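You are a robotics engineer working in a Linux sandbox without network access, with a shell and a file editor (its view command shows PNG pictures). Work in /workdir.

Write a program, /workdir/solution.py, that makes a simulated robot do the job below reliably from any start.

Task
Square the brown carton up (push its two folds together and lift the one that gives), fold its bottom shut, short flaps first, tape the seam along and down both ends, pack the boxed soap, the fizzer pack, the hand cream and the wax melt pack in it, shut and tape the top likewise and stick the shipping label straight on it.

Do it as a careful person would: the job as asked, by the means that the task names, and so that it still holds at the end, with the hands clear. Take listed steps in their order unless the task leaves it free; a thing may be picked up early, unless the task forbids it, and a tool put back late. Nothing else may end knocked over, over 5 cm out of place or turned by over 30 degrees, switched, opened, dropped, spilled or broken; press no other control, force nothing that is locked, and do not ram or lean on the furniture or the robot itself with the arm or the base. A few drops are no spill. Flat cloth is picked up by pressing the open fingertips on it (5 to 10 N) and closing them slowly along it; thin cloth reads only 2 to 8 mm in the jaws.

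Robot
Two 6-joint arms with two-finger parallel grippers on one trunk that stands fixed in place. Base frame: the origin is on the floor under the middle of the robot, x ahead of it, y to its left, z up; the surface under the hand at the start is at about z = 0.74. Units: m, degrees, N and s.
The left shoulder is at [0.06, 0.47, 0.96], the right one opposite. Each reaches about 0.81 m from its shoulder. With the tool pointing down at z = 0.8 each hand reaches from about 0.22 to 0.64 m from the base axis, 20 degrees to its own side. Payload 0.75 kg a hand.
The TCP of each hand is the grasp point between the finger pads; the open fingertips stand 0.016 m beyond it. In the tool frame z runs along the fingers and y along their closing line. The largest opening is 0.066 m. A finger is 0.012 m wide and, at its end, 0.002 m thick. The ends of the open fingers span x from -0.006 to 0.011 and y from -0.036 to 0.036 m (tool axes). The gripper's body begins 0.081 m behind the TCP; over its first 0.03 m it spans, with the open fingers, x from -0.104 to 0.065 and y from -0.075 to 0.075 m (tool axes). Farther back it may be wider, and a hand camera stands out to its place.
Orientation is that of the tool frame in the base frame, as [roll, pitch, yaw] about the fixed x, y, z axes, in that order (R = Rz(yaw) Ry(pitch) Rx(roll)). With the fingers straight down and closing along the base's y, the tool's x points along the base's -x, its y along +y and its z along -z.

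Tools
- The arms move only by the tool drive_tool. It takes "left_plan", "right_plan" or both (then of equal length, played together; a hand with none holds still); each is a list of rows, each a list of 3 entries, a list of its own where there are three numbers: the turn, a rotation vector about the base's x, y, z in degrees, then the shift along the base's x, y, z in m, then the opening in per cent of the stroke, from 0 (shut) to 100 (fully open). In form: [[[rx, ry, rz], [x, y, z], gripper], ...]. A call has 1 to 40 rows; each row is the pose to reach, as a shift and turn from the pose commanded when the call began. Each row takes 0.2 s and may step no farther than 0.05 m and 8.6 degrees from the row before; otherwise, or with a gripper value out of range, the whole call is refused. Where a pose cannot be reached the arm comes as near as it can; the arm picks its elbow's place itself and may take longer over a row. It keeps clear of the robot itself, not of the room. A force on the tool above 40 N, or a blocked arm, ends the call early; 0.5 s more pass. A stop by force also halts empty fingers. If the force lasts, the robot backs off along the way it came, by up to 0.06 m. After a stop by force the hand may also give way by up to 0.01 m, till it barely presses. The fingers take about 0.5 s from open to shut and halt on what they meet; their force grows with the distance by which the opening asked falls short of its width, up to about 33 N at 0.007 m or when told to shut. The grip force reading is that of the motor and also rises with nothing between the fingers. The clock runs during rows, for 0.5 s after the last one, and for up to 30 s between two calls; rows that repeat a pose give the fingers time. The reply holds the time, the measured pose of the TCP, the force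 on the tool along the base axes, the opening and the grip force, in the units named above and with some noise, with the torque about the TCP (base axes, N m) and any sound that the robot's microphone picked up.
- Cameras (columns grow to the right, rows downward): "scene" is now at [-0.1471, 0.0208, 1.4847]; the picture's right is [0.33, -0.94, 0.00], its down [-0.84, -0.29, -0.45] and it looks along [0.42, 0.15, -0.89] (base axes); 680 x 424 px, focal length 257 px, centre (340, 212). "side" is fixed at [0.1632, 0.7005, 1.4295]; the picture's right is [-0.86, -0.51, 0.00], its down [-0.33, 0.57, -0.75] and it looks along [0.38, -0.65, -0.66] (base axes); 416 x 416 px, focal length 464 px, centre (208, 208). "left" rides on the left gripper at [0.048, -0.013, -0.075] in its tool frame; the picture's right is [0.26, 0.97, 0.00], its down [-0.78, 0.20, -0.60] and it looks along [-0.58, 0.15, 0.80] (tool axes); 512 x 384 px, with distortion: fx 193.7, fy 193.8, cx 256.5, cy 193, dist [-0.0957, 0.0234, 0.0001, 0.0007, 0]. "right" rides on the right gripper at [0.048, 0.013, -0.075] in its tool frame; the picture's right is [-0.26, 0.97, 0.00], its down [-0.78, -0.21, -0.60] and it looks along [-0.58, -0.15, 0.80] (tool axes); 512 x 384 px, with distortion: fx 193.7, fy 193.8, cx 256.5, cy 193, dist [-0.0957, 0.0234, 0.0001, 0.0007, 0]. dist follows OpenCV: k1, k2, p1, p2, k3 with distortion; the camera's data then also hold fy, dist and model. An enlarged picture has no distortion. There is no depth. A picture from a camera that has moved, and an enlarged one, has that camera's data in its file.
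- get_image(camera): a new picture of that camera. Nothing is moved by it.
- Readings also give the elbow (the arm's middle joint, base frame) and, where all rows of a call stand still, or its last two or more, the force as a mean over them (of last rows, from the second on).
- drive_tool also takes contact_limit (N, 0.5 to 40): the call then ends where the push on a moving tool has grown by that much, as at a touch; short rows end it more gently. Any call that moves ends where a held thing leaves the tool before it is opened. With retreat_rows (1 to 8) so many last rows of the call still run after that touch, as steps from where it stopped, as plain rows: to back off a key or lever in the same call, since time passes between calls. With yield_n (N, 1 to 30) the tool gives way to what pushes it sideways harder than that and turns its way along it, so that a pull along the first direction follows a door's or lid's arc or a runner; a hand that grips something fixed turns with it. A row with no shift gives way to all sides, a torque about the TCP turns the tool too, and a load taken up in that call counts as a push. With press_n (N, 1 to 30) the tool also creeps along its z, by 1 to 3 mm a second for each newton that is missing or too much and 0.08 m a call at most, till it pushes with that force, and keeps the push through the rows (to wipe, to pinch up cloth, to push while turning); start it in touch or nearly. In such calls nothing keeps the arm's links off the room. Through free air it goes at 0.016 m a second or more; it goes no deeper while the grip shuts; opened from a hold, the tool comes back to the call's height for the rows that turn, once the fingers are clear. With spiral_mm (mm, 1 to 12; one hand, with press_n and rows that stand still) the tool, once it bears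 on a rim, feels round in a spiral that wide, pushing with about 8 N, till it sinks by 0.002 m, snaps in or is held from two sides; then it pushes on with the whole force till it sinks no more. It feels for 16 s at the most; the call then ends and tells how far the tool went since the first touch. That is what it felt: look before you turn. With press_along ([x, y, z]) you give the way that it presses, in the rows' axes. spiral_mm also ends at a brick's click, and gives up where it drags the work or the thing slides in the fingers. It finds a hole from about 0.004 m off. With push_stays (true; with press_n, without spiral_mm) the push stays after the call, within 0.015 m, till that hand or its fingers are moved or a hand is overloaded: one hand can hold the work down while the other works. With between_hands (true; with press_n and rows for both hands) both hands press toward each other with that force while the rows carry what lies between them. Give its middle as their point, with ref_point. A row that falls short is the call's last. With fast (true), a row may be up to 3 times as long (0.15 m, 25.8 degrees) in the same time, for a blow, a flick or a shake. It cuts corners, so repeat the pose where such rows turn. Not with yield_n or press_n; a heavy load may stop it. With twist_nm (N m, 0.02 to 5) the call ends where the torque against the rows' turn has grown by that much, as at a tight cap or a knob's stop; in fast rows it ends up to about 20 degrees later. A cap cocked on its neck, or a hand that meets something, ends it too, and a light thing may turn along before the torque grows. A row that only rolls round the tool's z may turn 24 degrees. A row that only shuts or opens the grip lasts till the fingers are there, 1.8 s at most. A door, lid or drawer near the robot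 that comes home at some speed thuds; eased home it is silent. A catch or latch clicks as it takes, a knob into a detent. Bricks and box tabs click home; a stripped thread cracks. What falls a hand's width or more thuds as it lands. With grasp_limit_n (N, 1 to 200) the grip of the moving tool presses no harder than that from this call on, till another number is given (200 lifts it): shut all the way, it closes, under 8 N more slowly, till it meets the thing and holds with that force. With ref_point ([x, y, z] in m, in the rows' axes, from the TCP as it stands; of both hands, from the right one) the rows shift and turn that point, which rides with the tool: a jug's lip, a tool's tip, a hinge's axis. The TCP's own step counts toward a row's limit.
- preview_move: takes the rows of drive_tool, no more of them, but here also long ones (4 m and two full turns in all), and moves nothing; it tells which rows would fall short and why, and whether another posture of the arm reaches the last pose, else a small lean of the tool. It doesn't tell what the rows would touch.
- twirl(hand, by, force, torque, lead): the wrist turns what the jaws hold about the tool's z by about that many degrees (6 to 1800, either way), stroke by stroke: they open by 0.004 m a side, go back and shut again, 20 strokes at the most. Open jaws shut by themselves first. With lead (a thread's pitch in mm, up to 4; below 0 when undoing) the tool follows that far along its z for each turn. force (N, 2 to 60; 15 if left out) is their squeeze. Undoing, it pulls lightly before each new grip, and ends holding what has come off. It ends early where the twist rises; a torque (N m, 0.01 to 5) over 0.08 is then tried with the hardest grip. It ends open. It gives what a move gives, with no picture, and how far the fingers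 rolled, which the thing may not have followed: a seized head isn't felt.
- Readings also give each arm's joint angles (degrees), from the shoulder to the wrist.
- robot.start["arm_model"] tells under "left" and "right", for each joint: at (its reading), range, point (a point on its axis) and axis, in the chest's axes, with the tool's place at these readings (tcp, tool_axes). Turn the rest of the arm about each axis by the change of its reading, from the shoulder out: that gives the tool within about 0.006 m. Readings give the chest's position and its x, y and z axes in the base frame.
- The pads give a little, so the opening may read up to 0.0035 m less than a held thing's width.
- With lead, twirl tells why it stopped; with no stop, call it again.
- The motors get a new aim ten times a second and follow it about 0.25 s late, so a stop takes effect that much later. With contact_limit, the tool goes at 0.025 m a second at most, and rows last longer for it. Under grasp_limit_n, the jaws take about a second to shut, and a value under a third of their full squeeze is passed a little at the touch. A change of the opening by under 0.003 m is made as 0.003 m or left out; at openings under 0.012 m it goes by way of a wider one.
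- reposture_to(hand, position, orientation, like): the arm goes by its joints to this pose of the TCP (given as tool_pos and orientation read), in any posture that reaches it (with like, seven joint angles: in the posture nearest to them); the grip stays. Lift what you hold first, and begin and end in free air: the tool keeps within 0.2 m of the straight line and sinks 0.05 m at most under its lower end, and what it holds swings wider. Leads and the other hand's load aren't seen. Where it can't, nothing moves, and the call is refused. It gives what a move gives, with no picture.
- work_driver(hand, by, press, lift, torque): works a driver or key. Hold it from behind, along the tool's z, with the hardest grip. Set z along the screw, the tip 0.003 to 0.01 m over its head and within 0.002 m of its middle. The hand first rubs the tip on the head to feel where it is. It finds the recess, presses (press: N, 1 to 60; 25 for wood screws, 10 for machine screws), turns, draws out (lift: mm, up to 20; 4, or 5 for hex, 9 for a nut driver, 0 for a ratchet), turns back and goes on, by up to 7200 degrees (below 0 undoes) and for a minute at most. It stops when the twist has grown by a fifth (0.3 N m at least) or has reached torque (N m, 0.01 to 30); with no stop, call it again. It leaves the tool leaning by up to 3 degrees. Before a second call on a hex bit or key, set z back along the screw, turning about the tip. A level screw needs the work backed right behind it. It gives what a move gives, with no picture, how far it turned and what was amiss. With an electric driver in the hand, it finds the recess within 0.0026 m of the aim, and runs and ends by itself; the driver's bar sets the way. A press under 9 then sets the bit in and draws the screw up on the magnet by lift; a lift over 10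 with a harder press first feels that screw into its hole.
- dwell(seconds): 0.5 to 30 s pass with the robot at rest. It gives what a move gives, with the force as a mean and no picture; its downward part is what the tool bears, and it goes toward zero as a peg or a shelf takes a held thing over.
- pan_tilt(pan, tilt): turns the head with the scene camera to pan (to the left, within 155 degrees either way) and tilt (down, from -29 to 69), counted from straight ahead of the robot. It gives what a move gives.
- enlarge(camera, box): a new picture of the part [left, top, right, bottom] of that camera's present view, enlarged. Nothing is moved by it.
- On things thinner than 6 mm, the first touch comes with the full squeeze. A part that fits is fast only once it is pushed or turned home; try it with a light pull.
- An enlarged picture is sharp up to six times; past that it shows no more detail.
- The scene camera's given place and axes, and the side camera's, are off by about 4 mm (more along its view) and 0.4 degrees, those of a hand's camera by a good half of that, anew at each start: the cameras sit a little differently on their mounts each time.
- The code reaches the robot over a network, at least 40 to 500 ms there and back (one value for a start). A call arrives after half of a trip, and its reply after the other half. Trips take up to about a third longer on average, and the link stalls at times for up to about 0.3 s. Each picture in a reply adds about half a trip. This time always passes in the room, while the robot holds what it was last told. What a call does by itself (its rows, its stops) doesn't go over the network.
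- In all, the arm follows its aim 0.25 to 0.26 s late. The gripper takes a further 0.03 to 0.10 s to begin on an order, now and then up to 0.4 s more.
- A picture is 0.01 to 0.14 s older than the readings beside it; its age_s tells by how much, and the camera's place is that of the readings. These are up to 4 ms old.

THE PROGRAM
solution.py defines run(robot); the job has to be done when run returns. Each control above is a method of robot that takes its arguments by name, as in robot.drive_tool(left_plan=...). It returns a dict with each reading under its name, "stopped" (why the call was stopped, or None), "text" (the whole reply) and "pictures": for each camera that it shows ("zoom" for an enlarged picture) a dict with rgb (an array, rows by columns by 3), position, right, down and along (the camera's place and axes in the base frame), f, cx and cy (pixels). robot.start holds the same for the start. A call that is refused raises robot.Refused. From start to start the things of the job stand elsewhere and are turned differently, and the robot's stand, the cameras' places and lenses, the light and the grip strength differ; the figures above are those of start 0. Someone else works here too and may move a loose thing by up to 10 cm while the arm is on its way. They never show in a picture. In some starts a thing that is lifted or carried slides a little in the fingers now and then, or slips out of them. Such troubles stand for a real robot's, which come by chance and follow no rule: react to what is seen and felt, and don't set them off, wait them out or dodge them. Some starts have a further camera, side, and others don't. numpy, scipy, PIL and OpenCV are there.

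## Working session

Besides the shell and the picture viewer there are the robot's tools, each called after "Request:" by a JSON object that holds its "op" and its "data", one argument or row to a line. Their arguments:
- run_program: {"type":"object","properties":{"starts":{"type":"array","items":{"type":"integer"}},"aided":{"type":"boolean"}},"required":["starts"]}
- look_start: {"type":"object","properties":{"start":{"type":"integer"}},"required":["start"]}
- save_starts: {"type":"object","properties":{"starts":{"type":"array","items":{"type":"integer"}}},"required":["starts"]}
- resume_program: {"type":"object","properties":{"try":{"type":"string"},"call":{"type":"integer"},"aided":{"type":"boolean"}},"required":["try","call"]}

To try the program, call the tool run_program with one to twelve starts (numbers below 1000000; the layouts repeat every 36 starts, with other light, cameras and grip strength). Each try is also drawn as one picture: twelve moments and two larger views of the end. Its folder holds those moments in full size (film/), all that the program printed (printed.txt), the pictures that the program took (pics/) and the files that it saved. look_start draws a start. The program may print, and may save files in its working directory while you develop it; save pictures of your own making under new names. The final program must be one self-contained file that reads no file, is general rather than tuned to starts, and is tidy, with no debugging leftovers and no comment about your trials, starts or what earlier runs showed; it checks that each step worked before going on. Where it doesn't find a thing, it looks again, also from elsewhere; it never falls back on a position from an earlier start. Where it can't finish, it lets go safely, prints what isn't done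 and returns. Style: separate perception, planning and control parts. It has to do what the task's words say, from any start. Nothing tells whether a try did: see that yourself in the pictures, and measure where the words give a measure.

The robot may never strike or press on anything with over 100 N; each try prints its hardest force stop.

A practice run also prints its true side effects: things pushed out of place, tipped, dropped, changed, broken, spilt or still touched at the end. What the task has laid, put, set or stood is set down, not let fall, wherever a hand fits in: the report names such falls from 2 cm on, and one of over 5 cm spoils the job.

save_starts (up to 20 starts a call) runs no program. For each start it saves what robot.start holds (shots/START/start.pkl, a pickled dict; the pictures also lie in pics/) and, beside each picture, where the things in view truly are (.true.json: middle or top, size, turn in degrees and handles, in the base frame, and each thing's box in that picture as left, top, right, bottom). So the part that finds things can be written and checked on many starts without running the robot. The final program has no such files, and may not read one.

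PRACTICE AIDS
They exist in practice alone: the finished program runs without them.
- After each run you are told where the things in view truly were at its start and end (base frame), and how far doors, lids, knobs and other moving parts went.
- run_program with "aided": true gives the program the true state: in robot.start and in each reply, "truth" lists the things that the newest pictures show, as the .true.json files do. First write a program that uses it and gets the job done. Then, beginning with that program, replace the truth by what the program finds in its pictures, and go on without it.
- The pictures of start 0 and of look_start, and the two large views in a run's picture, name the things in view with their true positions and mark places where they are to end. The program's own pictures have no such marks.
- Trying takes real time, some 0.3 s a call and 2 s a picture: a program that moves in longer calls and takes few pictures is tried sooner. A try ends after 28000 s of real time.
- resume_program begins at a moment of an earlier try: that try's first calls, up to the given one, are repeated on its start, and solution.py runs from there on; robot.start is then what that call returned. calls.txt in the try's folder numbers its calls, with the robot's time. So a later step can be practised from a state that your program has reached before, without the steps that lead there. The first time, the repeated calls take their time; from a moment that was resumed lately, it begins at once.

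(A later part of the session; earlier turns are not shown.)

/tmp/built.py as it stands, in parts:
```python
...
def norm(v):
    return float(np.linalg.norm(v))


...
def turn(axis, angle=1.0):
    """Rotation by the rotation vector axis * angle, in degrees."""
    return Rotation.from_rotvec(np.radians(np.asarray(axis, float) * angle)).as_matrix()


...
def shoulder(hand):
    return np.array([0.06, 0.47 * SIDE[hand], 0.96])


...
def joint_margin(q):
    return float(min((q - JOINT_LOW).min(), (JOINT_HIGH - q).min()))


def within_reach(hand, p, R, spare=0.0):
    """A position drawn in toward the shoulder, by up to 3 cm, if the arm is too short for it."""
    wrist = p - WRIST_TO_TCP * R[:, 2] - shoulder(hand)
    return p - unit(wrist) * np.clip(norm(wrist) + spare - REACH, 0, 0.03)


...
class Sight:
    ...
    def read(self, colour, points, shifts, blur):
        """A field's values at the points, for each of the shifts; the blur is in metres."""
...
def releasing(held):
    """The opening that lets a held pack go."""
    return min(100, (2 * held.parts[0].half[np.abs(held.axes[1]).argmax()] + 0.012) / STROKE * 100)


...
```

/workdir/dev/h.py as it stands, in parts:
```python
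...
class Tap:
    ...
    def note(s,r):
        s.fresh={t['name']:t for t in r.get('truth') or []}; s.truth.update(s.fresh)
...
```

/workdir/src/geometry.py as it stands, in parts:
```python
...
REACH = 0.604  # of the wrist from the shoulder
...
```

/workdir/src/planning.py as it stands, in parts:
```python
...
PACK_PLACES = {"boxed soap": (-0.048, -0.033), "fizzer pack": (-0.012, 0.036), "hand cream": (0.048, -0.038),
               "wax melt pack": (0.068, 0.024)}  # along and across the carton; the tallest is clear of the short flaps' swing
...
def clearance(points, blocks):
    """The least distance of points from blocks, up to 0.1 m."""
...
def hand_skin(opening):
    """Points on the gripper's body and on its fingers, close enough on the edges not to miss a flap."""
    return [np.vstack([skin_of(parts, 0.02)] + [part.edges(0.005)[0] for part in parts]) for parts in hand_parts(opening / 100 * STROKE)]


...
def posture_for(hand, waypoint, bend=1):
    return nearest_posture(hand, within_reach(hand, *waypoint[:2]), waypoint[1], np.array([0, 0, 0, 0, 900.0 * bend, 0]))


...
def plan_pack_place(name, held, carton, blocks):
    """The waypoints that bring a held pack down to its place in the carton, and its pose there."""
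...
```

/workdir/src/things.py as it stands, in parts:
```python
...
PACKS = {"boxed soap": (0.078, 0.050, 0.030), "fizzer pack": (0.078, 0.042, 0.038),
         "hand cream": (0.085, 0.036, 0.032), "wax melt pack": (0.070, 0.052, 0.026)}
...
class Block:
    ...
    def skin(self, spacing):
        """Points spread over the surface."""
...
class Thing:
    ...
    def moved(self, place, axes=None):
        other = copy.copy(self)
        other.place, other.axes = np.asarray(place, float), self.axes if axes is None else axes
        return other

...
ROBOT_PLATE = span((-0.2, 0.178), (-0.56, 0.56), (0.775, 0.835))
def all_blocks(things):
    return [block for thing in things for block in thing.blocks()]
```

```bash
cd /workdir; dev/p <<'E'
note('- run 092: start 8 OK; start 9 label 7deg off (Spoilt); start 6 wax fell 3cm, fizzer on edge, gun track failure at top taping')
E
dev/s 092; echo; dev/l 092_start9 575 620; echo; dev/l 092_start6 330 530
```

```text
## 092_start6 527 calls
[65] track carton 21 (0.362,0.075,0.746 y93.0) sh2 fl[0, 0, 0, 0] | true [0.361, 0.147, 0.742] y-87.0 t0 lew=2
--
[315] plan put the wax melt pack in -1 
--
[321] plan put the wax melt pack in -2 
--
--
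geometry.Failure: a move ended early: out of reach
--
[444] track gun 24 (0.602,0.002,0.769 y-67.9) | true 
--
[450] track gun 66 (0.602,0.002,0.769 y-35.0) | true [ 0.604 -0.001 0.769] y-68.0 t0
--
[454] track gun 66 (0.602,0.002,0.769 y-67.9) | true [ 0.604 -0.001 0.769] y-68.0 t0
--
[460] track gun 77 (0.602,0.002,0.769 y-29.8) | true [ 0.604 -0.001 0.769] y-68.0 t0
--
[465] track gun 77 (0.602,0.002,0.769 y-67.9) | true [ 0.604 -0.001 0.769] y-68.0 t0
--
geometry.Failure: the gun does not stay in its place
--
[480] track gun 59 (0.602,0.002,0.769 y-38.5) | true [ 0.604 -0.001 0.769] y-68.0 t0
--
[484] track gun 59 (0.602,0.002,0.769 y-67.7) | true [ 0.604 -0.001 0.769] y-68.0 t0
--
[488] track gun 52 (0.602,0.002,0.769 y-41.8) | true [ 0.604 -0.001 0.769] y-68.0 t0
--
[493] track gun 52 (0.602,0.002,0.769 y-67.7) | true [ 0.604 -0.001 0.769] y-68.0 t0
--
geometry.Failure: the gun does not stay in its place
--
[506] track gun 69 (0.602,0.002,0.769 y-34.2) | true [ 0.604 -0.001 0.769] y-68.0 t0
--
[511] track gun 67 (0.602,0.002,0.769 y-67.7) | true [ 0.604 -0.001 0.769] y-68.0 t0
--
[515] track gun 40 (0.602,0.002,0.769 y-48.1) | true [ 0.604 -0.001 0.769] y-68.0 t0
--
[521] track gun 39 (0.603,0.002,0.769 y-67.5) | true [ 0.604 -0.001 0.769] y-68.0 t0
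--
geometry.Failure: the gun does not stay in its place
--
[527] FAILED
## 092_start8 508 calls
[65] track carton 23 (0.364,0.120,0.746 y91.4) sh2 fl[0, 0, 0, 0] | true [0.367, 0.195, 0.742] y-89.0 t0 lew=2
--
[186] hold gun 26
--
[355] track hand cream 54 (0.688,0.276,0.764 y4.3) | true [0.691 0.275 0.764] y-176.0 t0
--
[419] hold gun 23
--
[508] track label 24 (0.390,0.006,0.846 y50.4) | true [0.394 0.005 0.845] y-40.0 t0
## 092_start9 611 calls
[65] track carton 23 (0.367,0.109,0.746 y84.5) sh2 fl[0, 0, 0, 0] | true [0.369, 0.186, 0.742] y-96.0 t0 lew=2
--
[154] plan push the tape gun -2 
--
[167] plan push the tape gun -8 
--
[173] track gun 21 (0.735,-0.159,0.769 y-70.6) | true [ 0.729 -0.157 0.769] y-71.0 t0
[174] plan drag the tape gun -2 
--
--
geometry.Slipped: the tape gun's knob is not between the fingers
--
[218] hold gun 24
--
[338] hold fizzer pack 28
--
[371] hold hand cream 23
--
[402] plan put the wax melt pack in -2 
--
[405] plan put the wax melt pack in -2 
--
[499] drive_tool ['stopped in row 21 (left hand): the held thing left the tool; the commanded pose is now the measured one']
--
geometry.Slipped: a move ended early: stopped in row 21 (left hand): the held thing left the tool; the commanded pose is now the m
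--
[521] hold gun 21
--
[605] track label 28 (0.409,-0.001,0.846 y43.4) | true [0.405 0.002 0.845] y-47.0 t0
--
geometry.Spoilt: the label is not straight
--
[611] FAILED

[575] track gun 12 (0.688,-0.068,0.769 y-83.2) | true [ 0.682 -0.067 0.769] y-84.0 t0
[576] == 12 stick the label on
[577] track carton 1 (0.382,0.037,0.793 y50.3) sh90 fl[90, 90, 90, 90] | true [0.434, -0.011, 0.792] y-130.0 t90
[577] plan take the label 20 
[581] track label 0 (0.424,-0.167,0.815 y7.1) | true [ 0.42 -0.164 0.815] y-83.0 t0
[581] plan take the label 20 
[590] hold label 5
[590] label slid 0.005133590663392606
[591] track carton 0 (0.382,0.037,0.793 y50.3) sh90 fl[90, 90, 90, 90] | true [0.434, -0.011, 0.792] y-130.0 t90 babf=90 batf=90 frbf=90 frtf=90 letf=
[605] track label 28 (0.409,-0.001,0.846 y43.4) | true [0.405 0.002 0.845] y-47.0 t0
[605] TROUBLE Traceback (most recent call last):
[611] FAILED

[331] track fizzer pack 0 (0.529,0.293,0.767 y-6.4) | true [0.532 0.29 0.767] y-7.0 t0
[331] plan take the fizzer pack 10 
[335] pack width 0.0414
[336] plan put the fizzer pack in 5 
[341] hold fizzer pack 4
[342] track carton 1 (0.365,0.033,0.793 y50.5) sh93 fl[0, 0, -65, -60] | true [0.426, -0.02, 0.792] y-130.0 t90 babf=90 batf=-64 frbf=90 frtf=-63 lew=
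[342] plan put the fizzer pack in 5 
[344] set down 0.0 [ 0.005 0. -0.006]
[349] packed off [4.35 1.358 0. ]
[349] == 9 fold the top shut
[353] track carton 1 (0.365,0.034,0.793 y50.5) sh93 fl[0, 0, -65, -60] | true [0.425, -0.02, 0.792] y-130.0 t90 batf=-64 frtf=-63 lebf=90 lew=92 ribf=
[363] seek carton (0.365,0.032,0.793 y49.3) sh90 fl[86, 84, -65, -65] | true [0.425, -0.02, 0.792] y-130.0 t90 batf=-64 frtf=-63 lebf=90 letf=86 lew=9
[366] track carton 1 (0.365,0.033,0.793 y49.6) sh90 fl[86, 84, -65, -65] | true [0.425, -0.02, 0.792] y-130.0 t90 batf=-64 frtf=-63 lebf=90 letf=86 le
[374] seek carton (0.365,0.033,0.793 y49.4) sh90 fl[86, 83, -65, -65] | true [0.425, -0.02, 0.792] y-130.0 t90 batf=-64 frtf=-63 lebf=90 letf=86 lew=9
[377] track carton 2 (0.364,0.033,0.793 y49.9) sh90 fl[86, 83, -65, -65] | true [0.425, -0.02, 0.792] y-130.0 t90 batf=-64 frtf=-63 lebf=90 letf=86 le
[387] seek carton (0.365,0.033,0.793 y49.5) sh90 fl[86, 85, -65, -65] | true [0.425, -0.02, 0.792] y-130.0 t90 batf=-64 frtf=-63 lebf=90 letf=86 lew=9
[390] track carton 3 (0.364,0.032,0.793 y50.1) sh90 fl[86, 85, -65, -65] | true [0.425, -0.02, 0.792] y-130.0 t90 babf=90 batf=-64 frbf=90 frtf=-63 le
[396] lag [([-0.001, -0.003, -0. ]), ([ 0.01 , -0.003, 0.005])]
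[397] lag [([ 0. , -0.003, -0. ]), ([ 0.003, 0.001, -0. ])]
[400] seek carton (0.365,0.037,0.793 y48.1) sh90 fl[90, 90, 47, 47] | true [0.423, -0.02, 0.792] y-132.0 t90 babf=90 batf=45 frbf=90 frtf=46 letf=88 l
[400] == 10 tape the top
[403] track gun 1 (0.604,-0.000,0.769 y-78.1) | true 
[409] track gun 0 (0.604,-0.000,0.769 y-78.3) | true [ 0.606 -0.004 0.769] y-79.0 t0
[411] gun width 0.0223 tilt 45
[415] hold gun 4
[415] tcp in gun [-85.605 -26.5 1.463] swivel 55.52413112937574
[421] track carton 0 (0.365,0.037,0.793 y48.1) sh90 fl[90, 90, 47, 47] | true [0.423, -0.02, 0.792] y-132.0 t90 babf=90 batf=45 frtf=46 lebf=90 letf=8
[424] seek carton (0.363,0.034,0.793 y48.3) sh90 fl[90, 90, 90, 90] | true [0.423, -0.02, 0.792] y-132.0 t90 babf=90 batf=90 frtf=90 lebf=90 letf=90 l
[425] roller [-147. -2. -45.] F [ 0.4 -0.2 -1.7]
[429] hold gun 3
[429] tcp in gun [-85.069 -26.5 -1.563] swivel 56.077581955859856
[430] TROUBLE Traceback (most recent call last):
[433] drive_tool ['heard: snap, rip']
[436] drive_tool ['heard: snap']
[444] track gun 24 (0.602,0.002,0.769 y-67.9) | true 
[445] track gun 0 (0.602,0.002,0.769 y-67.8) | true 
[445] plan take the tape gun 4 
[445] plan drag the tape gun 7 
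[450] seek gun (0.602,0.002,0.769 y-35.0) | true [ 0.604 -0.001 0.769] y-68.0 t0
[450] track gun 66 (0.602,0.002,0.769 y-35.0) | true [ 0.604 -0.001 0.769] y-68.0 t0
[454] seek gun (0.602,0.002,0.769 y-67.9) | true [ 0.604 -0.001 0.769] y-68.0 t0
[454] track gun 66 (0.602,0.002,0.769 y-67.9) | true [ 0.604 -0.001 0.769] y-68.0 t0
[460] seek gun (0.602,0.002,0.769 y-29.8) | true [ 0.604 -0.001 0.769] y-68.0 t0
[460] track gun 77 (0.602,0.002,0.769 y-29.8) | true [ 0.604 -0.001 0.769] y-68.0 t0
[465] seek gun (0.602,0.002,0.769 y-67.9) | true [ 0.604 -0.001 0.769] y-68.0 t0
[465] track gun 77 (0.602,0.002,0.769 y-67.9) | true [ 0.604 -0.001 0.769] y-68.0 t0
[465] TROUBLE Traceback (most recent call last):
[473] track gun 0 (0.602,0.002,0.769 y-68.0) | true 
[474] track gun 0 (0.602,0.002,0.769 y-67.9) | true 
[474] plan take the tape gun 4 
[474] plan drag the tape gun 7 
[480] seek gun (0.602,0.002,0.769 y-38.5) | true [ 0.604 -0.001 0.769] y-68.0 t0
[480] track gun 59 (0.602,0.002,0.769 y-38.5) | true [ 0.604 -0.001 0.769] y-68.0 t0
[484] seek gun (0.602,0.002,0.769 y-67.7) | true [ 0.604 -0.001 0.769] y-68.0 t0
[484] track gun 59 (0.602,0.002,0.769 y-67.7) | true [ 0.604 -0.001 0.769] y-68.0 t0
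[488] seek gun (0.602,0.002,0.769 y-41.8) | true [ 0.604 -0.001 0.769] y-68.0 t0
[488] track gun 52 (0.602,0.002,0.769 y-41.8) | true [ 0.604 -0.001 0.769] y-68.0 t0
[493] seek gun (0.602,0.002,0.769 y-67.7) | true [ 0.604 -0.001 0.769] y-68.0 t0
[493] track gun 52 (0.602,0.002,0.769 y-67.7) | true [ 0.604 -0.001 0.769] y-68.0 t0
[493] TROUBLE Traceback (most recent call last):
[501] track gun 1 (0.602,0.002,0.769 y-68.0) | true 
[502] track gun 0 (0.602,0.002,0.769 y-68.1) | true 
[502] plan take the tape gun 4 
[502] plan drag the tape gun 7 
[506] seek gun (0.602,0.002,0.769 y-34.2) | true [ 0.604 -0.001 0.769] y-68.0 t0
[506] track gun 69 (0.602,0.002,0.769 y-34.2) | true [ 0.604 -0.001 0.769] y-68.0 t0
[511] seek gun (0.602,0.002,0.769 y-67.7) | true [ 0.604 -0.001 0.769] y-68.0 t0
[511] track gun 67 (0.602,0.002,0.769 y-67.7) | true [ 0.604 -0.001 0.769] y-68.0 t0
[515] seek gun (0.602,0.002,0.769 y-48.1) | true [ 0.604 -0.001 0.769] y-68.0 t0
[515] track gun 40 (0.602,0.002,0.769 y-48.1) | true [ 0.604 -0.001 0.769] y-68.0 t0
[521] track gun 39 (0.603,0.002,0.769 y-67.5) | true [ 0.604 -0.001 0.769] y-68.0 t0
[521] TROUBLE Traceback (most recent call last):
[527] FAILED
```

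```bash
cd /workdir && grep -E "^\[(42[5-9]|43[0-9])\]" runs/092_start6/dev.log | cut -c1-330; W=170 dev/t 092_start6 425 436; dev/l 092_start6 295 330; W=150 dev/t 092_start6 318 326
```

```text
[425] roller [-147.   -2.  -45.] F [ 0.4 -0.2 -1.7]
[429]   fit [0.81 0.52 0.51] (0.224,-0.121,0.901 y-48.4)
[429]  hold gun 3
[429] tcp in gun [-85.069 -26.5    -1.563] swivel 56.077581955859856
[430] drive_tool ['left hand out of reach, approached as far as the arm can: row 20 (row 20: the arm would meet the other arm; short by 0.006 m and 0.0 degrees)', 'heard: rip']
[430] TROUBLE Traceback (most recent call last):
[433] drive_tool ['heard: snap, rip']
[434] drive_tool ['heard: rip']
[435]   transit left 2 1
[436] drive_tool ['heard: snap']
[425] L p[241.9,-99.5,990.7] lag[0.3,-0.2,-5.6] push[0,0,0] F[0,0,-2] w22 | [0.423, -0.02, 0.792] y-132.0 t90 babf=90 batf=90 frtf=90 lebf=90 letf=90 lew=92 ritf=90
[426] L p[242.0,-99.1,982.9] lag[0.2,-0.5,2.2] push[0,0,0] F[-1,4,-4] w22 | [0.423, -0.02, 0.792] y-132.0 t90 babf=90 batf=90 frtf=90 lebf=90 letf=90 lew=92 ritf=90
[427] L p[242.9,-98.8,981.5] lag[-0.7,-0.9,3.6] push[0,0,0] F[-1,3,-5] w22 | [0.423, -0.02, 0.792] y-132.0 t90 babf=90 batf=90 frtf=90 lebf=90 letf=90 lew=92 ritf=90
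[428] L p[242.5,-101.6,986.3] lag[-0.3,1.9,-1.2] push[0,0,0] F[0,2,-5] w22 | [0.423, -0.02, 0.792] y-132.0 t90 babf=90 batf=90 frtf=90 lebf=90 letf=90 lew=92 ritf=90
[430] L p[273.7,-81.3,984.2] lag[0.0,0.0,0.0] push[0,0,0] F[-3,-7,-7] w22 | [0.423, -0.02, 0.792] y-132.0 t90 babf=90 batf=90 frtf=90 lebf=90 letf=90 lew=92 ritf=90
[431] L p[273.8,-81.4,984.7] lag[-0.2,0.1,-0.5] push[0,0,0] F[-2,-7,-6] w22 | [0.423, -0.02, 0.792] y-132.0 t90 babf=90 batf=90 frtf=90 lebf=90 letf=90 lew=92 ritf=90
[432] R p[411.9,92.0,869.7] lag[-1.8,-2.2,-7.8] push[0,0,0] F[6,8,3] w66 | [0.427, -0.017, 0.792] y-131.0 t90 babf=90 batf=82 frtf=82 lebf=90 letf=89 lew=92 ritf=89
[433] L p[278.1,-79.4,1004.8] lag[-4.4,-1.9,-4.8] push[0,0,0] F[-2,-5,-7] w23 | [0.427, -0.017, 0.792] y-131.0 t90 babf=90 batf=82 frtf=82 lebf=90 letf=89 lew=92 ritf=89
[434] R p[410.8,59.7,978.8] lag[1.1,1.8,4.2] push[0,0,0] F[-3,-5,-3] w66 | [0.451, 0.006, 0.792] y-130.0 t90 batf=46 frbf=90 frtf=46 letf=88 lew=92 ritf=88 riw=92
[435] R p[342.5,-601.9,1095.1] lag[2.0,-0.7,-0.7] push[0,0,0] F[4,-2,2] w66 | [0.451, 0.006, 0.792] y-130.0 t90 batf=46 frbf=90 frtf=46 letf=88 ritf=88 riw=92
[436] L p[555.4,116.3,935.9] lag[-26.4,-14.2,-8.9] push[0,0,0] F[0,0,-2] w22 | [0.451, 0.006, 0.792] y-130.0 t90 batf=46 frbf=90 frtf=46 lebf=90 letf=88 lew=92 ritf=88
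[298] hold boxed soap 4
[299] track carton 0 (0.365,0.034,0.793 y50.7) sh93 fl[0, 0, -65, -60] | true [0.426, -0.02, 0.792] y-129.0 t90 batf=-64 frbf=90 frtf=-63 lew=92 ribf=
[299] plan put the boxed soap in 3 
[301] set down 0.0 [ 0.003 -0.003 0.003]
[302] set down 0.005 [ 0.002 -0.002 -0. ]
[307] packed off [0.316 1.035 0. ]
[307] plan take the wax melt pack 6 
[310] track wax melt pack 0 (0.541,0.372,0.761 y-6.0) | true [0.544 0.369 0.761] y-7.0 t0
[310] plan take the wax melt pack 6 
[314] pack width 0.0513
[315] plan put the wax melt pack in -1 
[320] hold wax melt pack 5
[321] track carton 1 (0.364,0.033,0.793 y50.5) sh93 fl[0, 0, -65, -60] | true [0.425, -0.02, 0.792] y-130.0 t90 babf=90 batf=-64 frtf=-63 lebf=90 lew=
[321] plan put the wax melt pack in -2 
[323] set down 0.0 [-0.003 0. -0.013]
[328] packed off [-6.587 5.378 0. ]
[328] plan take the fizzer pack 10 
[318] L p[368.6,76.4,977.8] lag[-0.2,1.1,6.4] push[0,0,0] F[2,-2,0] w51 | babf=90 batf=-64 frbf=90 frtf=-63 lebf=90 lew=92
[319] L p[367.8,78.0,988.7] lag[0.6,-0.5,-4.4] push[0,0,0] F[1,-1,-1] w51 | babf=90 batf=-64 frbf=90 frtf=-63 lebf=90 lew=92
[322] L p[387.7,90.5,826.9] lag[0.0,1.0,-6.2] push[0,0,0] F[0,2,0] w51 | [0.425, -0.02, 0.792] y-130.0 t90 babf=90 batf=-64 frbf=90 frtf=-63 lebf=90 l
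[323] L p[390.9,91.1,803.8] lag[-3.2,0.4,-13.1] push[0,0,-5] F[-6,7,15] w51 | [0.426, -0.02, 0.792] y-130.0 t90 babf=90 batf=-64 frbf=90 frtf=-63 lebf
[324] L p[387.8,92.0,807.1] lag[-0.1,-0.5,-3.3] push[0,0,-1] F[0,-1,-3] w51 | [0.425, -0.02, 0.792] y-130.0 t90 babf=90 batf=-64 frbf=90 frtf=-63 lebf
[325] L p[389.0,90.7,809.7] lag[-1.3,0.8,-5.9] push[0,0,0] F[3,-4,-2] w63 | [0.426, -0.02, 0.792] y-130.0 t90 babf=90 batf=-64 frbf=90 frtf=-63 lebf=9
[326] L p[365.1,78.1,991.7] lag[0.1,-1.3,-8.3] push[0,0,0] F[-5,7,-1] w63 | [0.426, -0.02, 0.792] y-130.0 t90 babf=90 batf=-64 frtf=-63 lebf=90 lew=92
```

```bash
cd /workdir && cat dev/v.py | head -60; ls runs/092_start6/sg | sort -n | awk -F. '$1>300 && $1<352' | tr '\n' ' '; python dev/v.py 092_start6 320 327 328 341 348 349
```

```text
"""v.py run n [n..]: the sights of these calls with the things as believed at the next sight (overlay); sg(run,n) loads one"""
import sys,glob; sys.path.insert(0,'/workdir/dev')
from h import *
from off import draw,show
def folder(run): return glob.glob(f'/workdir/runs/{int(run):03d}_*')[0] if str(run).isdigit() else f'/workdir/runs/{run}'
def sg(run,n):
    v,cast,screens,things,held,poses,truth,fresh=pickle.load(open(f'{folder(run)}/sg/{n}.pkl','rb')); v.rgb=cv2.imdecode(v.rgb,1)
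    cast=np.r_[cast,4.8][:3]; s=Sight(v,cast,screens); s.things,s.held,s.poses,s.truth,s.fresh=things,held,poses,truth,fresh; return s
def calls(run): return sorted(int(os.path.basename(f)[:-4]) for f in glob.glob(f'{folder(run)}/sg/*.pkl'))
def over(v,things,scale=1,im=None,col=(0,255,0)):
    B=all_blocks(things); P=np.vstack([b.edges(.005)[0] for b in B]); vis=~np.any([b.hides(P,v.place) for b in B],0)
    return draw(v,P[vis],scale,col,im)
def rest(s,*out): return all_blocks(t for n,t in s.things.items() if n not in out+('unknown',))
if __name__=='__main__':
    run=sys.argv[1]; ims=[]; C=calls(run)
    for a in sys.argv[2:]:
        n=int(a.rstrip('p')); s=sg(run,n); later=[c for c in C if c>n+2]; t=sg(run,later[0]) if later else s
        T=[x for k,x in t.things.items() if k not in('unknown','board','feeder')]+[x[1].moved(s.poses[h][0]+s.poses[h][1]@x[1].place,s.poses[h][1]@x[1].axes) for h,x in t.held.items() if x and s.held[h]]
        ims.append(draw(s.view,np.zeros((1,3))) if a.endswith('p') else over(s.view,T))
    show(ims)
306.pkl 307.pkl 309.pkl 310.pkl 320.pkl 321.pkl 327.pkl 328.pkl 330.pkl 331.pkl 341.pkl 342.pkl 348.pkl 349.pkl 
```

View /tmp/a.png

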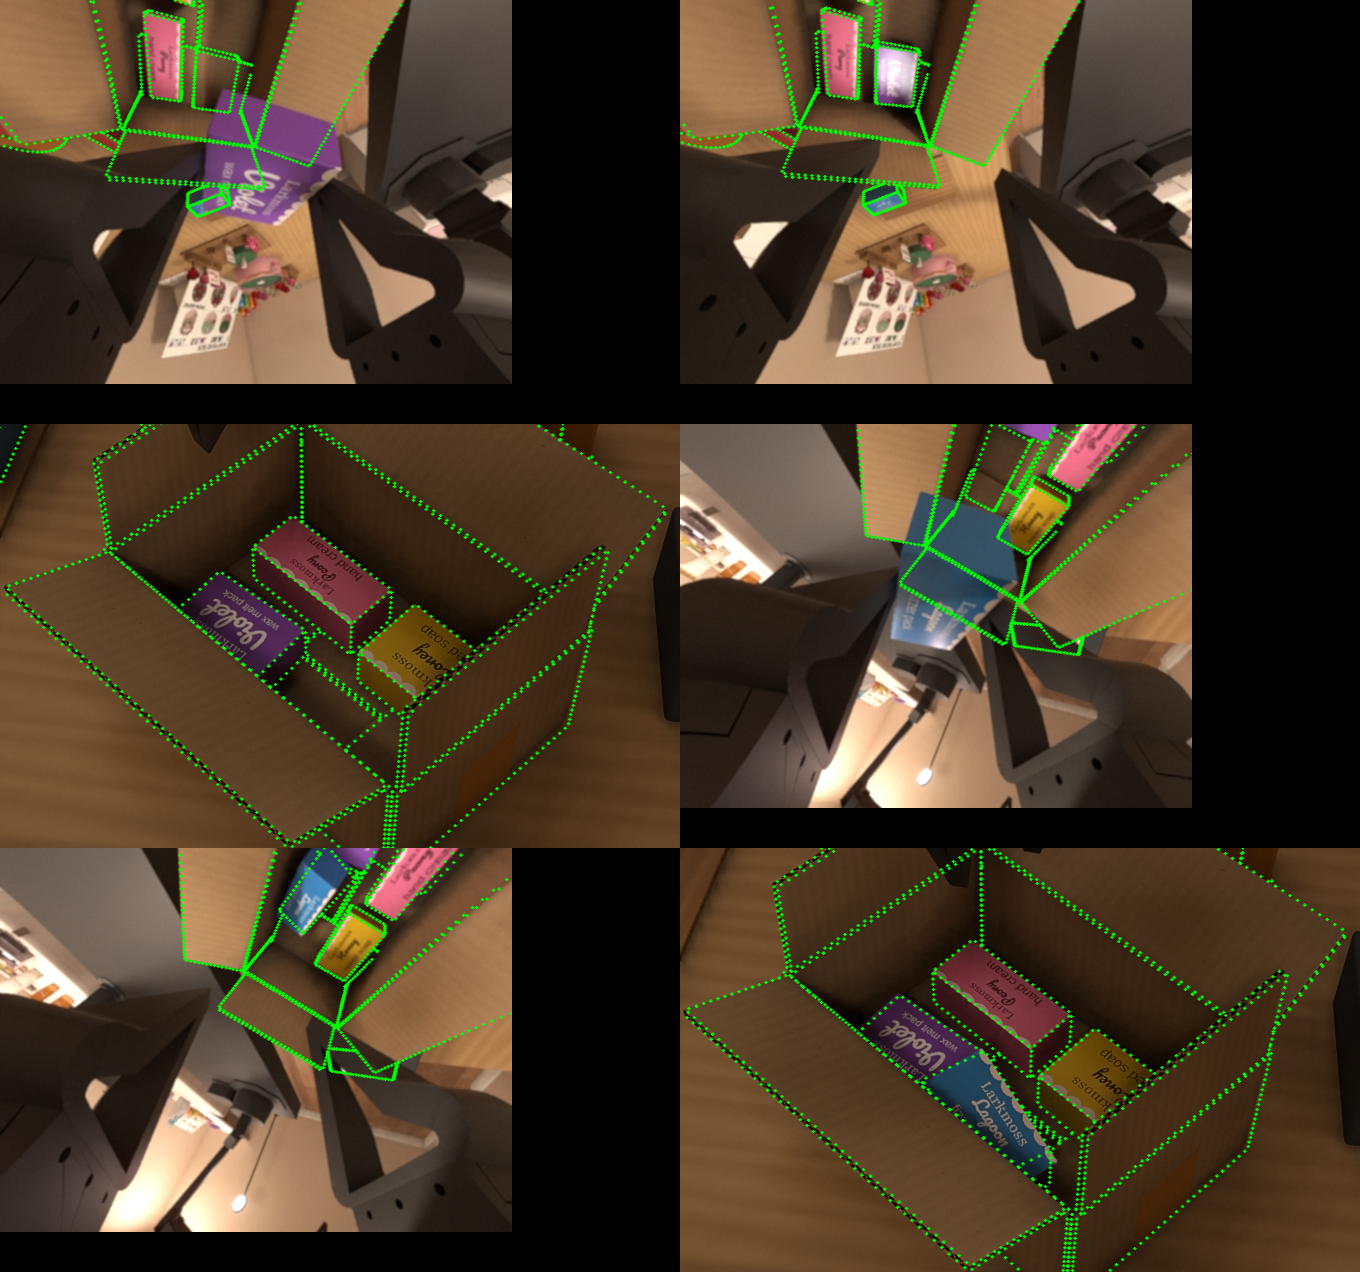

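```bash
cd /workdir && sed -n 1,110p src/things.py; dev/p <<'E'
from planning import *
s=sg('092_start6',321); c=s.things['carton']; held=s.held['left'][1]
blocks=all_blocks(t for n,t in s.things.items())+[ROBOT_PLATE]
(way,item),room=plan_pack_place('wax melt pack',held,c,blocks)
print(room, held.place*1000, held.axes.round(2))
for p,R,_,_ in way:
    q=posture_for('left',(p,R)); body,fing=(p+P@R.T for P in hand_skin(round(releasing(held))))
    print(((p-c.place)@c.axes*1000).round(),'tool z',(R[:,2]@c.axes).round(2),'spare',round((REACH-norm(p-.2*R[:,2]-shoulder('left')))*1000),q.round(),'body',[round(clearance(body,[b])*1000) for b in c.blocks()],'fing',[round(clearance(fing,[b])*1000) for b in c.blocks()],[round(clearance(fing,s.things[n].blocks())*1000) for n in PACKS if n in s.things])
p,R=way[-1][:2]; it=held.moved(p+R@held.place,R@held.axes); print('pack',((it.place-c.place)@c.axes*1000).round(),(c.axes.T@it.axes).round(2), 'flat z',((item.place-c.place)@c.axes*1000).round())
print([round(clearance(it.blocks()[0].skin(.004),[b])*1000) for b in c.blocks()],[ (n,round(clearance(it.blocks()[0].skin(.004),s.things[n].blocks())*1000)) for n in PACKS if n in s.things])
E
```

```text
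from geometry import *

# ======================================================================
# The things of the job
# ======================================================================

TABLE = 0.74
LENGTH, WIDTH, HEIGHT, FLAP, CARD = 0.22, 0.15, 0.101, 0.075, 0.0035  # the carton, inside its creases
SHORT_HINGE, LONG_HINGE = 0.047, 0.051  # from the middle of the walls
BOARD = 0.008
PACKS = {"boxed soap": (0.078, 0.050, 0.030), "fizzer pack": (0.078, 0.042, 0.038),
         "hand cream": (0.085, 0.036, 0.032), "wax melt pack": (0.070, 0.052, 0.026)}
LABEL_SIZE = (0.114, 0.076, 0.0004)
FEEDER_TOP = TABLE + 0.075
ROLLER, ROLLER_RADIUS = np.array([0.104, -0.0613, 0.0]), 0.0125  # from the roll's middle; x runs to the gun's nose
HANDLE_END, HANDLE_Y, HUB_TOP, KNOB_WIDTH = -0.19, -0.0265, 0.0245, 0.028
GUN_HEIGHT = TABLE + 0.029


class Block:
    """A box, or a cylinder about its z axis."""

    def __init__(self, centre, size, axes=np.eye(3), colour=None, is_round=False):
        self.centre, self.half, self.axes = np.asarray(centre, float), np.asarray(size, float) / 2, axes
        self.colour, self.is_round = colour, is_round

    def placed(self, origin, axes=np.eye(3)):
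        return Block(origin + axes @ self.centre, 2 * self.half, axes @ self.axes, self.colour, self.is_round)

    def grown(self, by):
        return Block(self.centre, 2 * (self.half + by), self.axes, self.colour, self.is_round)

    def distance(self, points):
        """How far points are from the block; negative inside it."""
        d = np.abs((points - self.centre) @ self.axes)
        if self.is_round:
            d = np.stack([np.hypot(d[..., 0], d[..., 1]), d[..., 2]], -1) - self.half[1:]
        else:
            d = d - self.half
        return np.linalg.norm(np.maximum(d, 0), axis=-1) + np.minimum(d.max(-1), 0)

    def hides(self, points, eye):
        """Whether the block stands between the eye and each point."""
        start, way = (points - self.centre) @ self.axes, (eye - points) @ self.axes + 1e-9
        half = np.maximum(self.half - 0.0003, 1e-5)
        a, b = (-half - start) / way, (half - start) / way
        near, far = np.minimum(a, b), np.maximum(a, b)
        if self.is_round:
            speed = (way[:, :2] ** 2).sum(1)
            closest = -(start * way)[:, :2].sum(1) / speed
            inside = (half[0] ** 2 - (start[:, :2] ** 2).sum(1)) / speed + closest ** 2
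            chord = np.sign(inside) * np.sqrt(np.abs(inside))
            near[:, :2], far[:, :2] = (closest - chord)[:, None], (closest + chord)[:, None]
        return np.maximum(near.max(1), 0) < np.minimum(far.min(1), 1)

    def edges(self, spacing):
        """Points along the edges, and the edges' directions."""
        points, directions = [], []
        if self.is_round:
            angles = np.arange(0, 2 * np.pi, spacing / self.half[0])
            ring = np.column_stack([np.cos(angles), np.sin(angles), 0 * angles])
            points, directions = [(ring + Z) * self.half, (ring - Z) * self.half], [np.cross(Z, ring)] * 2
        for k in range(0 if self.is_round else 3):
            count = int(2 * self.half[k] / spacing)
            for a, b in ((1, 1), (1, -1), (-1, 1), (-1, -1)):
                line = np.column_stack([(np.arange(count) * 2 + 1.0) / max(count, 1) - 1, [a] * count, [b] * count])
                points.append(np.roll(line, k, 1) * self.half)
                directions.append(np.tile(np.eye(3)[k], (count, 1)))
        return self.centre + np.vstack(points) @ self.axes.T, np.vstack(directions) @ self.axes.T

    def skin(self, spacing):
        """Points spread over the surface."""
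        grid = np.stack(np.meshgrid(*[np.linspace(-1, 1, int(2 * h / spacing) + 2) for h in self.half]), -1).reshape(-1, 3)
        grid = grid[np.abs(grid).max(1) == 1]
        if self.is_round:
            grid[:, :2] *= (np.abs(grid[:, :2]).max(1) / np.maximum(np.hypot(grid[:, 0], grid[:, 1]), 1e-9))[:, None]
        return self.centre + (grid * self.half) @ self.axes.T


def span(x, y, z, **traits):
    """The box between two values of each coordinate."""
    low, high = np.array([x, y, z]).T
    return Block((low + high) / 2, high - low, **traits)


def cylinder(centre, radius, low, high, **traits):
    return Block([centre[0], centre[1], (low + high) / 2], [2 * radius, 2 * radius, high - low], is_round=True, **traits)


class Thing:
    """Blocks in their own frame, and where that frame is."""

    def __init__(self, parts, place, axes):
        self.parts, self.place, self.axes = parts, np.asarray(place, float), axes

    def blocks(self):
        return [part.placed(self.place, self.axes) for part in self.parts]

    def at(self, point):
        return self.place + self.axes @ point

    def moved(self, place, axes=None):
        other = copy.copy(self)
        other.place, other.axes = np.asarray(place, float), self.axes if axes is None else axes
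        return other

    def shifted(self, shift, angle, axis=Z):
        return self.moved(self.place + shift, turn(axis, angle) @ self.axes)

    @property
-0.0015737460045202067 [-5.38    0.48   16.4862] [[-0.91 -0.02 -0.42]
 [-0.02  1.   -0.01]
 [ 0.42  0.   -0.91]]
[ 34.  27. 191.] tool z [ 0.16  0.28 -0.95] spare 5 [ 54.  49.  29.  -5. 120. 103.] body [100, 100, 100, 100, 100, 100, 100, 100, 100, 100, 100, 100] fing [100, 100, 78, 100, 100, 100, 100, 100, 100, 100, 100, 100] [100, 100, 100]
[43. 13. 78.] tool z [ 0.16  0.28 -0.95] spare 24 [ 53.  52.  45.  -5. 101. 103.] body [97, 100, 50, 100, 100, 79, 100, 100, 100, 76, 100, 61] fing [54, 96, 44, 100, 100, 100, 30, 100, 29, 47, 100, 47] [78, 100, 64]
[60. 19. 28.] tool z [ 0.16  0.28 -0.95] spare 40 [ 51.  52.  54.  -5.  91. 103.] body [46, 100, 0, 100, 100, 89, 66, 100, 63, 26, 100, 21] fing [30, 46, 28, 100, 99, 100, 14, 51, 16, 24, 50, 24] [60, 100, 15]
[60. 19. -2.] tool z [ 0.16  0.28 -0.95] spare 42 [ 51.  55.  55.  -5.  88. 103.] body [33, 92, -1, 94, 96, 89, 39, 100, 36, -2, 96, -1] fing [28, 16, 29, 100, 86, 100, 14, 23, 18, 16, 20, 17] [50, 100, 0]
pack [ 68.  24. -17.] [[ 0.96 -0.    0.28]
 [ 0.08  0.96 -0.27]
 [-0.26  0.28  0.92]] flat z [ 68.  24. -32.]
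[5, 0, 54, 100, 70, 100, 20, 4, 51, 68, 8, 88] [('boxed soap', 40), ('fizzer pack', 100), ('hand cream', 14)]
```

```bash
cd /workdir && cat > /tmp/pp.py <<'E'
from planning import *
import planning
def table(name,held,c,blocks,leans=(4,7,10,13,16,19),pitches=(-10,-5,0,5,10,16)):
    end, side = PACK_PLACES[name]
    along, aside = np.sign(end) * c.axes[:, 0], np.sign(side) * c.axes[:, 1]
    across = held.axes[:, np.abs(held.axes[1]).argmax()]
    across, longest = across * np.sign(across[1]), held.axes[:, 0] * np.sign(0.3 * held.axes[2, 0] - held.axes[0, 0])
    flat = np.column_stack([along, np.cross(Z, along), Z]) @ np.column_stack([longest, across, np.cross(longest, across)]).T
    cock = np.degrees(np.arcsin(flat[2, 1] * np.sign(flat[:, 1] @ aside)))
    middle = c.at(np.array([end, side, CARD / 2 - SHORT_HINGE]))
    for pitch in pitches:
        o=[]
        for lean in leans:
            R = turn(np.cross(aside, Z), lean - cock) @ turn(np.cross(Z, along), pitch) @ flat
            item = held.moved(middle + np.abs((R @ held.axes)[2]) @ held.parts[0].half * Z, R @ held.axes)
            p = item.place - R @ held.place; inward = c.place - middle; inward[2] = 0
            way = [within_reach("left", p + 0.2 * Z + 0.45 * inward, R, 0.005), p + 0.08 * Z + 0.25 * inward, p + 0.03 * Z, p]
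            sp=min(REACH-norm(w-.2*R[:,2]-shoulder('left')) for w in way[1:])
            B,F=hand_skin(round(releasing(held)))
            b=min(clearance(w+B@R.T,blocks) for w in way); f=min(clearance(w+F@R.T,blocks) for w in way)
            try: jm=min(joint_margin(posture_for('left',(w,R))) for w in way)
            except Failure: jm=-99
            o.append(f's{sp*1000:3.0f} b{b*1000:3.0f} f{f*1000:3.0f} j{jm:3.0f}')
        print(f'{pitch:3}',' | '.join(o))
E
dev/p <<'E'
exec(open('/tmp/pp.py').read())
for n in (321,299,342):
    s=sg('092_start6',n); c=s.things['carton']; name,held=s.held['left']; print(name)
    table(name,held,c,all_blocks(t for n,t in s.things.items())+[ROBOT_PLATE])
E
```

```text
wax melt pack
-10 s 45 b -2 f -4 j 13 | s 37 b -1 f -5 j  9 | s 29 b -2 f -5 j  7 | s 21 b  2 f -5 j  5 | s 13 b -2 f -6 j  3 | s  5 b -2 f -6 j -1
 -5 s 49 b -2 f -4 j 16 | s 41 b -1 f -5 j 10 | s 32 b -0 f -6 j  8 | s 23 b  1 f -6 j  6 | s 15 b -2 f -6 j  4 | s  6 b -2 f -7 j  0
  0 s 54 b -2 f -5 j 18 | s 45 b -2 f -6 j 12 | s 35 b -2 f -6 j  9 | s 26 b -2 f -6 j  7 | s 17 b -2 f -7 j  4 | s  8 b -2 f -7 j  2
  5 s 58 b -2 f -5 j 20 | s 48 b -0 f -5 j 14 | s 38 b  0 f -6 j  9 | s 28 b  0 f -6 j  7 | s 19 b -2 f -6 j  5 | s 10 b -2 f -6 j  2
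 10 s 61 b -1 f -2 j 21 | s 51 b -1 f -1 j 15 | s 41 b -1 f -3 j 10 | s 31 b -2 f -4 j  8 | s 21 b -2 f -6 j  5 | s 12 b -2 f -6 j  2
 16 s 65 b -1 f -1 j 23 | s 54 b -2 f  3 j 17 | s 44 b -1 f  3 j 11 | s 34 b -1 f  2 j  8 | s 24 b -2 f  0 j  6 | s 14 b -2 f -1 j  3
boxed soap
-10 s 66 b -2 f -2 j 17 | s 75 b -2 f -2 j 19 | s 84 b -2 f -2 j 21 | s 93 b  3 f -2 j 22 | s102 b  8 f -2 j 24 | s111 b  4 f  1 j 25
 -5 s 64 b -2 f -2 j 18 | s 73 b -2 f -2 j 20 | s 83 b -0 f -2 j 22 | s 93 b  6 f -2 j 23 | s102 b  8 f -1 j 25 | s112 b  3 f  3 j 26
  0 s 61 b -2 f -2 j 18 | s 71 b -2 f -2 j 20 | s 81 b  2 f -2 j 22 | s 91 b  8 f -2 j 23 | s101 b  7 f  1 j 25 | s111 b  2 f  4 j 26
  5 s 57 b -2 f -2 j 18 | s 67 b  2 f -2 j 20 | s 78 b  1 f -2 j 22 | s 88 b  1 f -1 j 24 | s 98 b  1 f  3 j 26 | s109 b  0 f  5 j 27
 10 s 52 b -1 f -2 j 18 | s 63 b -1 f -2 j 21 | s 74 b -1 f -1 j 23 | s 84 b -1 f  2 j 25 | s 95 b -2 f  4 j 26 | s105 b -1 f  6 j 28
 16 s 46 b -2 f -2 j 18 | s 56 b -2 f -2 j 20 | s 67 b -1 f -1 j 22 | s 78 b -1 f  3 j 24 | s 88 b -1 f  5 j 26 | s 99 b -1 f  6 j 28
fizzer pack
-10 s102 b -1 f -2 j 27 | s 92 b -2 f -2 j 25 | s 83 b -1 f -2 j 24 | s 74 b -1 f -1 j 22 | s 65 b -2 f -2 j 20 | s 56 b -1 f  1 j 18
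 -5 s 99 b -1 f -2 j 27 | s 89 b -1 f -2 j 26 | s 79 b  4 f -2 j 24 | s 69 b  3 f -1 j 22 | s 60 b  3 f -0 j 20 | s 51 b  3 f  3 j 17
  0 s 95 b -1 f -2 j 28 | s 85 b  1 f -2 j 26 | s 75 b  7 f -2 j 24 | s 65 b 11 f -2 j 22 | s 55 b 11 f  1 j 20 | s 46 b  6 f  5 j 14
  5 s 90 b  2 f -2 j 28 | s 80 b  8 f -2 j 26 | s 70 b 14 f -1 j 24 | s 59 b 17 f  1 j 21 | s 49 b 12 f  4 j 15 | s 40 b  7 f  6 j 10
 10 s 85 b  8 f -2 j 29 | s 74 b 15 f -2 j 27 | s 64 b 21 f -1 j 23 | s 54 b 18 f  2 j 17 | s 43 b 13 f  5 j 11 | s 34 b  8 f  7 j  9
 16 s 78 b  9 f -2 j 28 | s 68 b  9 f -2 j 25 | s 57 b  9 f  0 j 19 | s 47 b 10 f  3 j 12 | s 36 b 10 f  6 j 10 | s 26 b  9 f  7 j  7
```

```bash
cd /workdir && sed -n 110,160p src/things.py; for r in 091_start7 091_start19 092_start8 092_start9 092_start6 086_start2; do echo $r; grep -E "set down|packed off|plan put" runs/$r/dev.log | sed -E 's/ +/ /g; s/plan put the//; s/set down//' | awk '{$1=""; printf "%s;", $0} /packed off/{print ""}'; done
```

```text
    @property
    def yaw(self):
        return heading(self.axes[:, 0])


class Carton(Thing):
    """A tube of four walls about the z axis, x along the long ones, with four flaps at each end.

    shear is the angle between the walls; flaps[end][wall] is how far a flap is folded in, where end 1 is
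    at +z and the walls are at +x, -x (short) and +y, -y (long).
    """

    def __init__(self, place, axes, shear=90.0, flaps=np.zeros((2, 4))):
        self.shear, self.flaps = shear, np.array(flaps, float)
        slant = np.array([-cosd(shear), sind(shear), 0])
        sides = [(X * LENGTH / 2, slant, WIDTH), (-X * LENGTH / 2, -slant, WIDTH),
                 (slant * WIDTH / 2, -X, LENGTH), (-slant * WIDTH / 2, X, LENGTH)]
        parts = []
        for k, (middle, along, length) in enumerate(sides):
            out = np.cross(along, Z)
            middle = middle + out * CARD / 2
            parts.append(Block(middle, (length, CARD, HEIGHT), np.column_stack([along, -out, Z])))
            for end, way in enumerate((-Z, Z)):
                flap = cosd(self.flaps[end, k]) * way - sind(self.flaps[end, k]) * out
                hinge = middle + way * (SHORT_HINGE if k < 2 else LONG_HINGE)
                parts.append(Block(hinge + flap * FLAP / 2, (length - 0.006, CARD, FLAP),
                                   np.column_stack([along, np.cross(flap, along), flap])))
        super().__init__(parts, place, axes)

    def changed(self, shear=None, flaps=None):
        """The same carton with other angles, still resting on the table if it lies."""
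        shear = self.shear if shear is None else shear
        lift = (sind(shear) - sind(self.shear)) * WIDTH / 2 * self.axes[2, 1]
        return Carton(self.place + lift * Z, self.axes, shear, self.flaps if flaps is None else flaps)

    def folded(self, short, long):
        """The same carton with the flaps of the upper end at other angles."""
        return self.changed(flaps=[self.flaps[0], [short, short, long, long]])


def lying_carton(spot, yaw, shear, flaps=np.zeros((2, 4))):
    """The carton on a long wall; with yaw 90 its end 1 points away from the robot."""
    along = rot_z(yaw) @ X
    height = TABLE + CARD + WIDTH / 2 * sind(shear)
    return Carton([spot[0], spot[1], height], np.column_stack([along, Z, np.cross(along, Z)]), shear, flaps)


def standing_carton(spot, yaw, lower_flaps, upper_flaps=(0, 0, 0, 0)):
    """The carton on one end, whose flaps are all shut (90) or all straight (0)."""
    height = TABLE + LONG_HINGE + (CARD / 2 if lower_flaps else FLAP)
    return Carton([spot[0], spot[1], height], rot_z(yaw), 90.0, [[lower_flaps] * 4, upper_flaps])
091_start7
 wax melt pack in 3; wax melt pack in 3; 0.0 [ 0.002 -0.004 -0. ]; packed off [1.866 4.583 0. ];
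 hand cream in 5; hand cream in 4; 0.0 [ 0.004 -0.003 0.003]; 0.005 [ 0.003 -0.002 -0.001]; packed off [-0.342 -1.374 0. ];
 fizzer pack in 5; fizzer pack in 5; fizzer pack in 5; 0.0 [ 0.001 -0.003 0.004]; 0.005 [ 0.001 -0.003 0. ]; packed off [3.196 6.881 0. ];
 boxed soap in 2; boxed soap in 1; 0.0 [ 0. -0.004 0.001]; packed off [2.916 1.558 0. ];
091_start19
 fizzer pack in 5; fizzer pack in 5; 0.0 [ 0.003 -0.005 0.009]; 0.005 [ 0.003 -0.006 0.008]; 0.01 [ 0.002 -0.005 0.007]; 0.015 [ 0.002 -0.005 0.002]; 0.02 [ 0.003 -0.005 -0.001]; packed off [-1.692 1.947 0. ];
 wax melt pack in 3; wax melt pack in -2; 0.0 [-0.006 0.006 -0.015]; packed off [ 2.796 -5.868 0. ];
 boxed soap in 0; boxed soap in 0; 0.0 [0. 0. 0.003]; 0.005 [-0. 0.001 -0.001]; packed off [ 0.623 -2.236 0. ];
 hand cream in -1; hand cream in -2; 0.0 [ 0.002 -0.003 0.004]; 0.005 [ 0.001 -0.003 -0. ]; packed off [ 0.6 -1.134 0. ];
092_start8
 fizzer pack in 5; fizzer pack in 5; 0.0 [-0. -0.001 0.001]; packed off [1.713 2.573 0. ];
 wax melt pack in 3; wax melt pack in 3; 0.0 [ 0.002 -0.003 0.001]; packed off [0.314 6.231 0. ];
 boxed soap in 2; boxed soap in 1; 0.0 [-0.001 -0. -0.002]; packed off [ 1.225 -1.057 0. ];
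 hand cream in 4; hand cream in 5; 0.0 [ 0.003 -0.003 0.003]; 0.005 [ 0.001 -0.002 0. ]; packed off [0.114 0.417 0. ];
092_start9
 boxed soap in 2; boxed soap in 6; 0.0 [ 0.004 -0.003 0.007]; 0.005 [ 0.003 -0.002 0.004]; 0.01 [ 0.002 -0.001 0.001]; packed off [ 0.547 -1.317 0. ];
 fizzer pack in 5; fizzer pack in 5; 0.0 [ 0.001 -0.004 0.007]; 0.005 [ 0.003 -0.004 0.005]; 0.01 [ 0.003 -0.004 0.001]; packed off [ 3.98 -2.245 0. ];
 hand cream in 4; hand cream in 4; 0.0 [ 0.002 -0.002 0.006]; 0.005 [ 0.002 -0.001 0.002]; 0.01 [ 0.001 -0. -0.001]; packed off [-2.1 -2.196 0. ];
 wax melt pack in -2; wax melt pack in -2; 0.0 [-0.005 0.001 -0.014]; packed off [-1.151 -6.523 0. ];
092_start6
 hand cream in 6; hand cream in 4; 0.0 [ 0.003 -0.003 0.005]; 0.005 [ 0.003 -0.003 0.001]; packed off [2.212 1.813 0. ];
 boxed soap in 2; boxed soap in 3; 0.0 [ 0.003 -0.003 0.003]; 0.005 [ 0.002 -0.002 -0. ]; packed off [0.316 1.035 0. ];
 wax melt pack in -1; wax melt pack in -2; 0.0 [-0.003 0. -0.013]; packed off [-6.587 5.378 0. ];
 fizzer pack in 5; fizzer pack in 5; 0.0 [ 0.005 0. -0.006]; packed off [4.35 1.358 0. ];
086_start2
 wax melt pack in 4; wax melt pack in 5; packed off [0.077 7.768 0. ];
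 fizzer pack in 5; fizzer pack in 13; packed off [3.712 0.734 0. ];
 hand cream in 5; hand cream in 4; packed off [-0.469 -0.374 0. ];
 boxed soap in 5; boxed soap in 4; packed off [ 4.209 -4.702 0. ];
```

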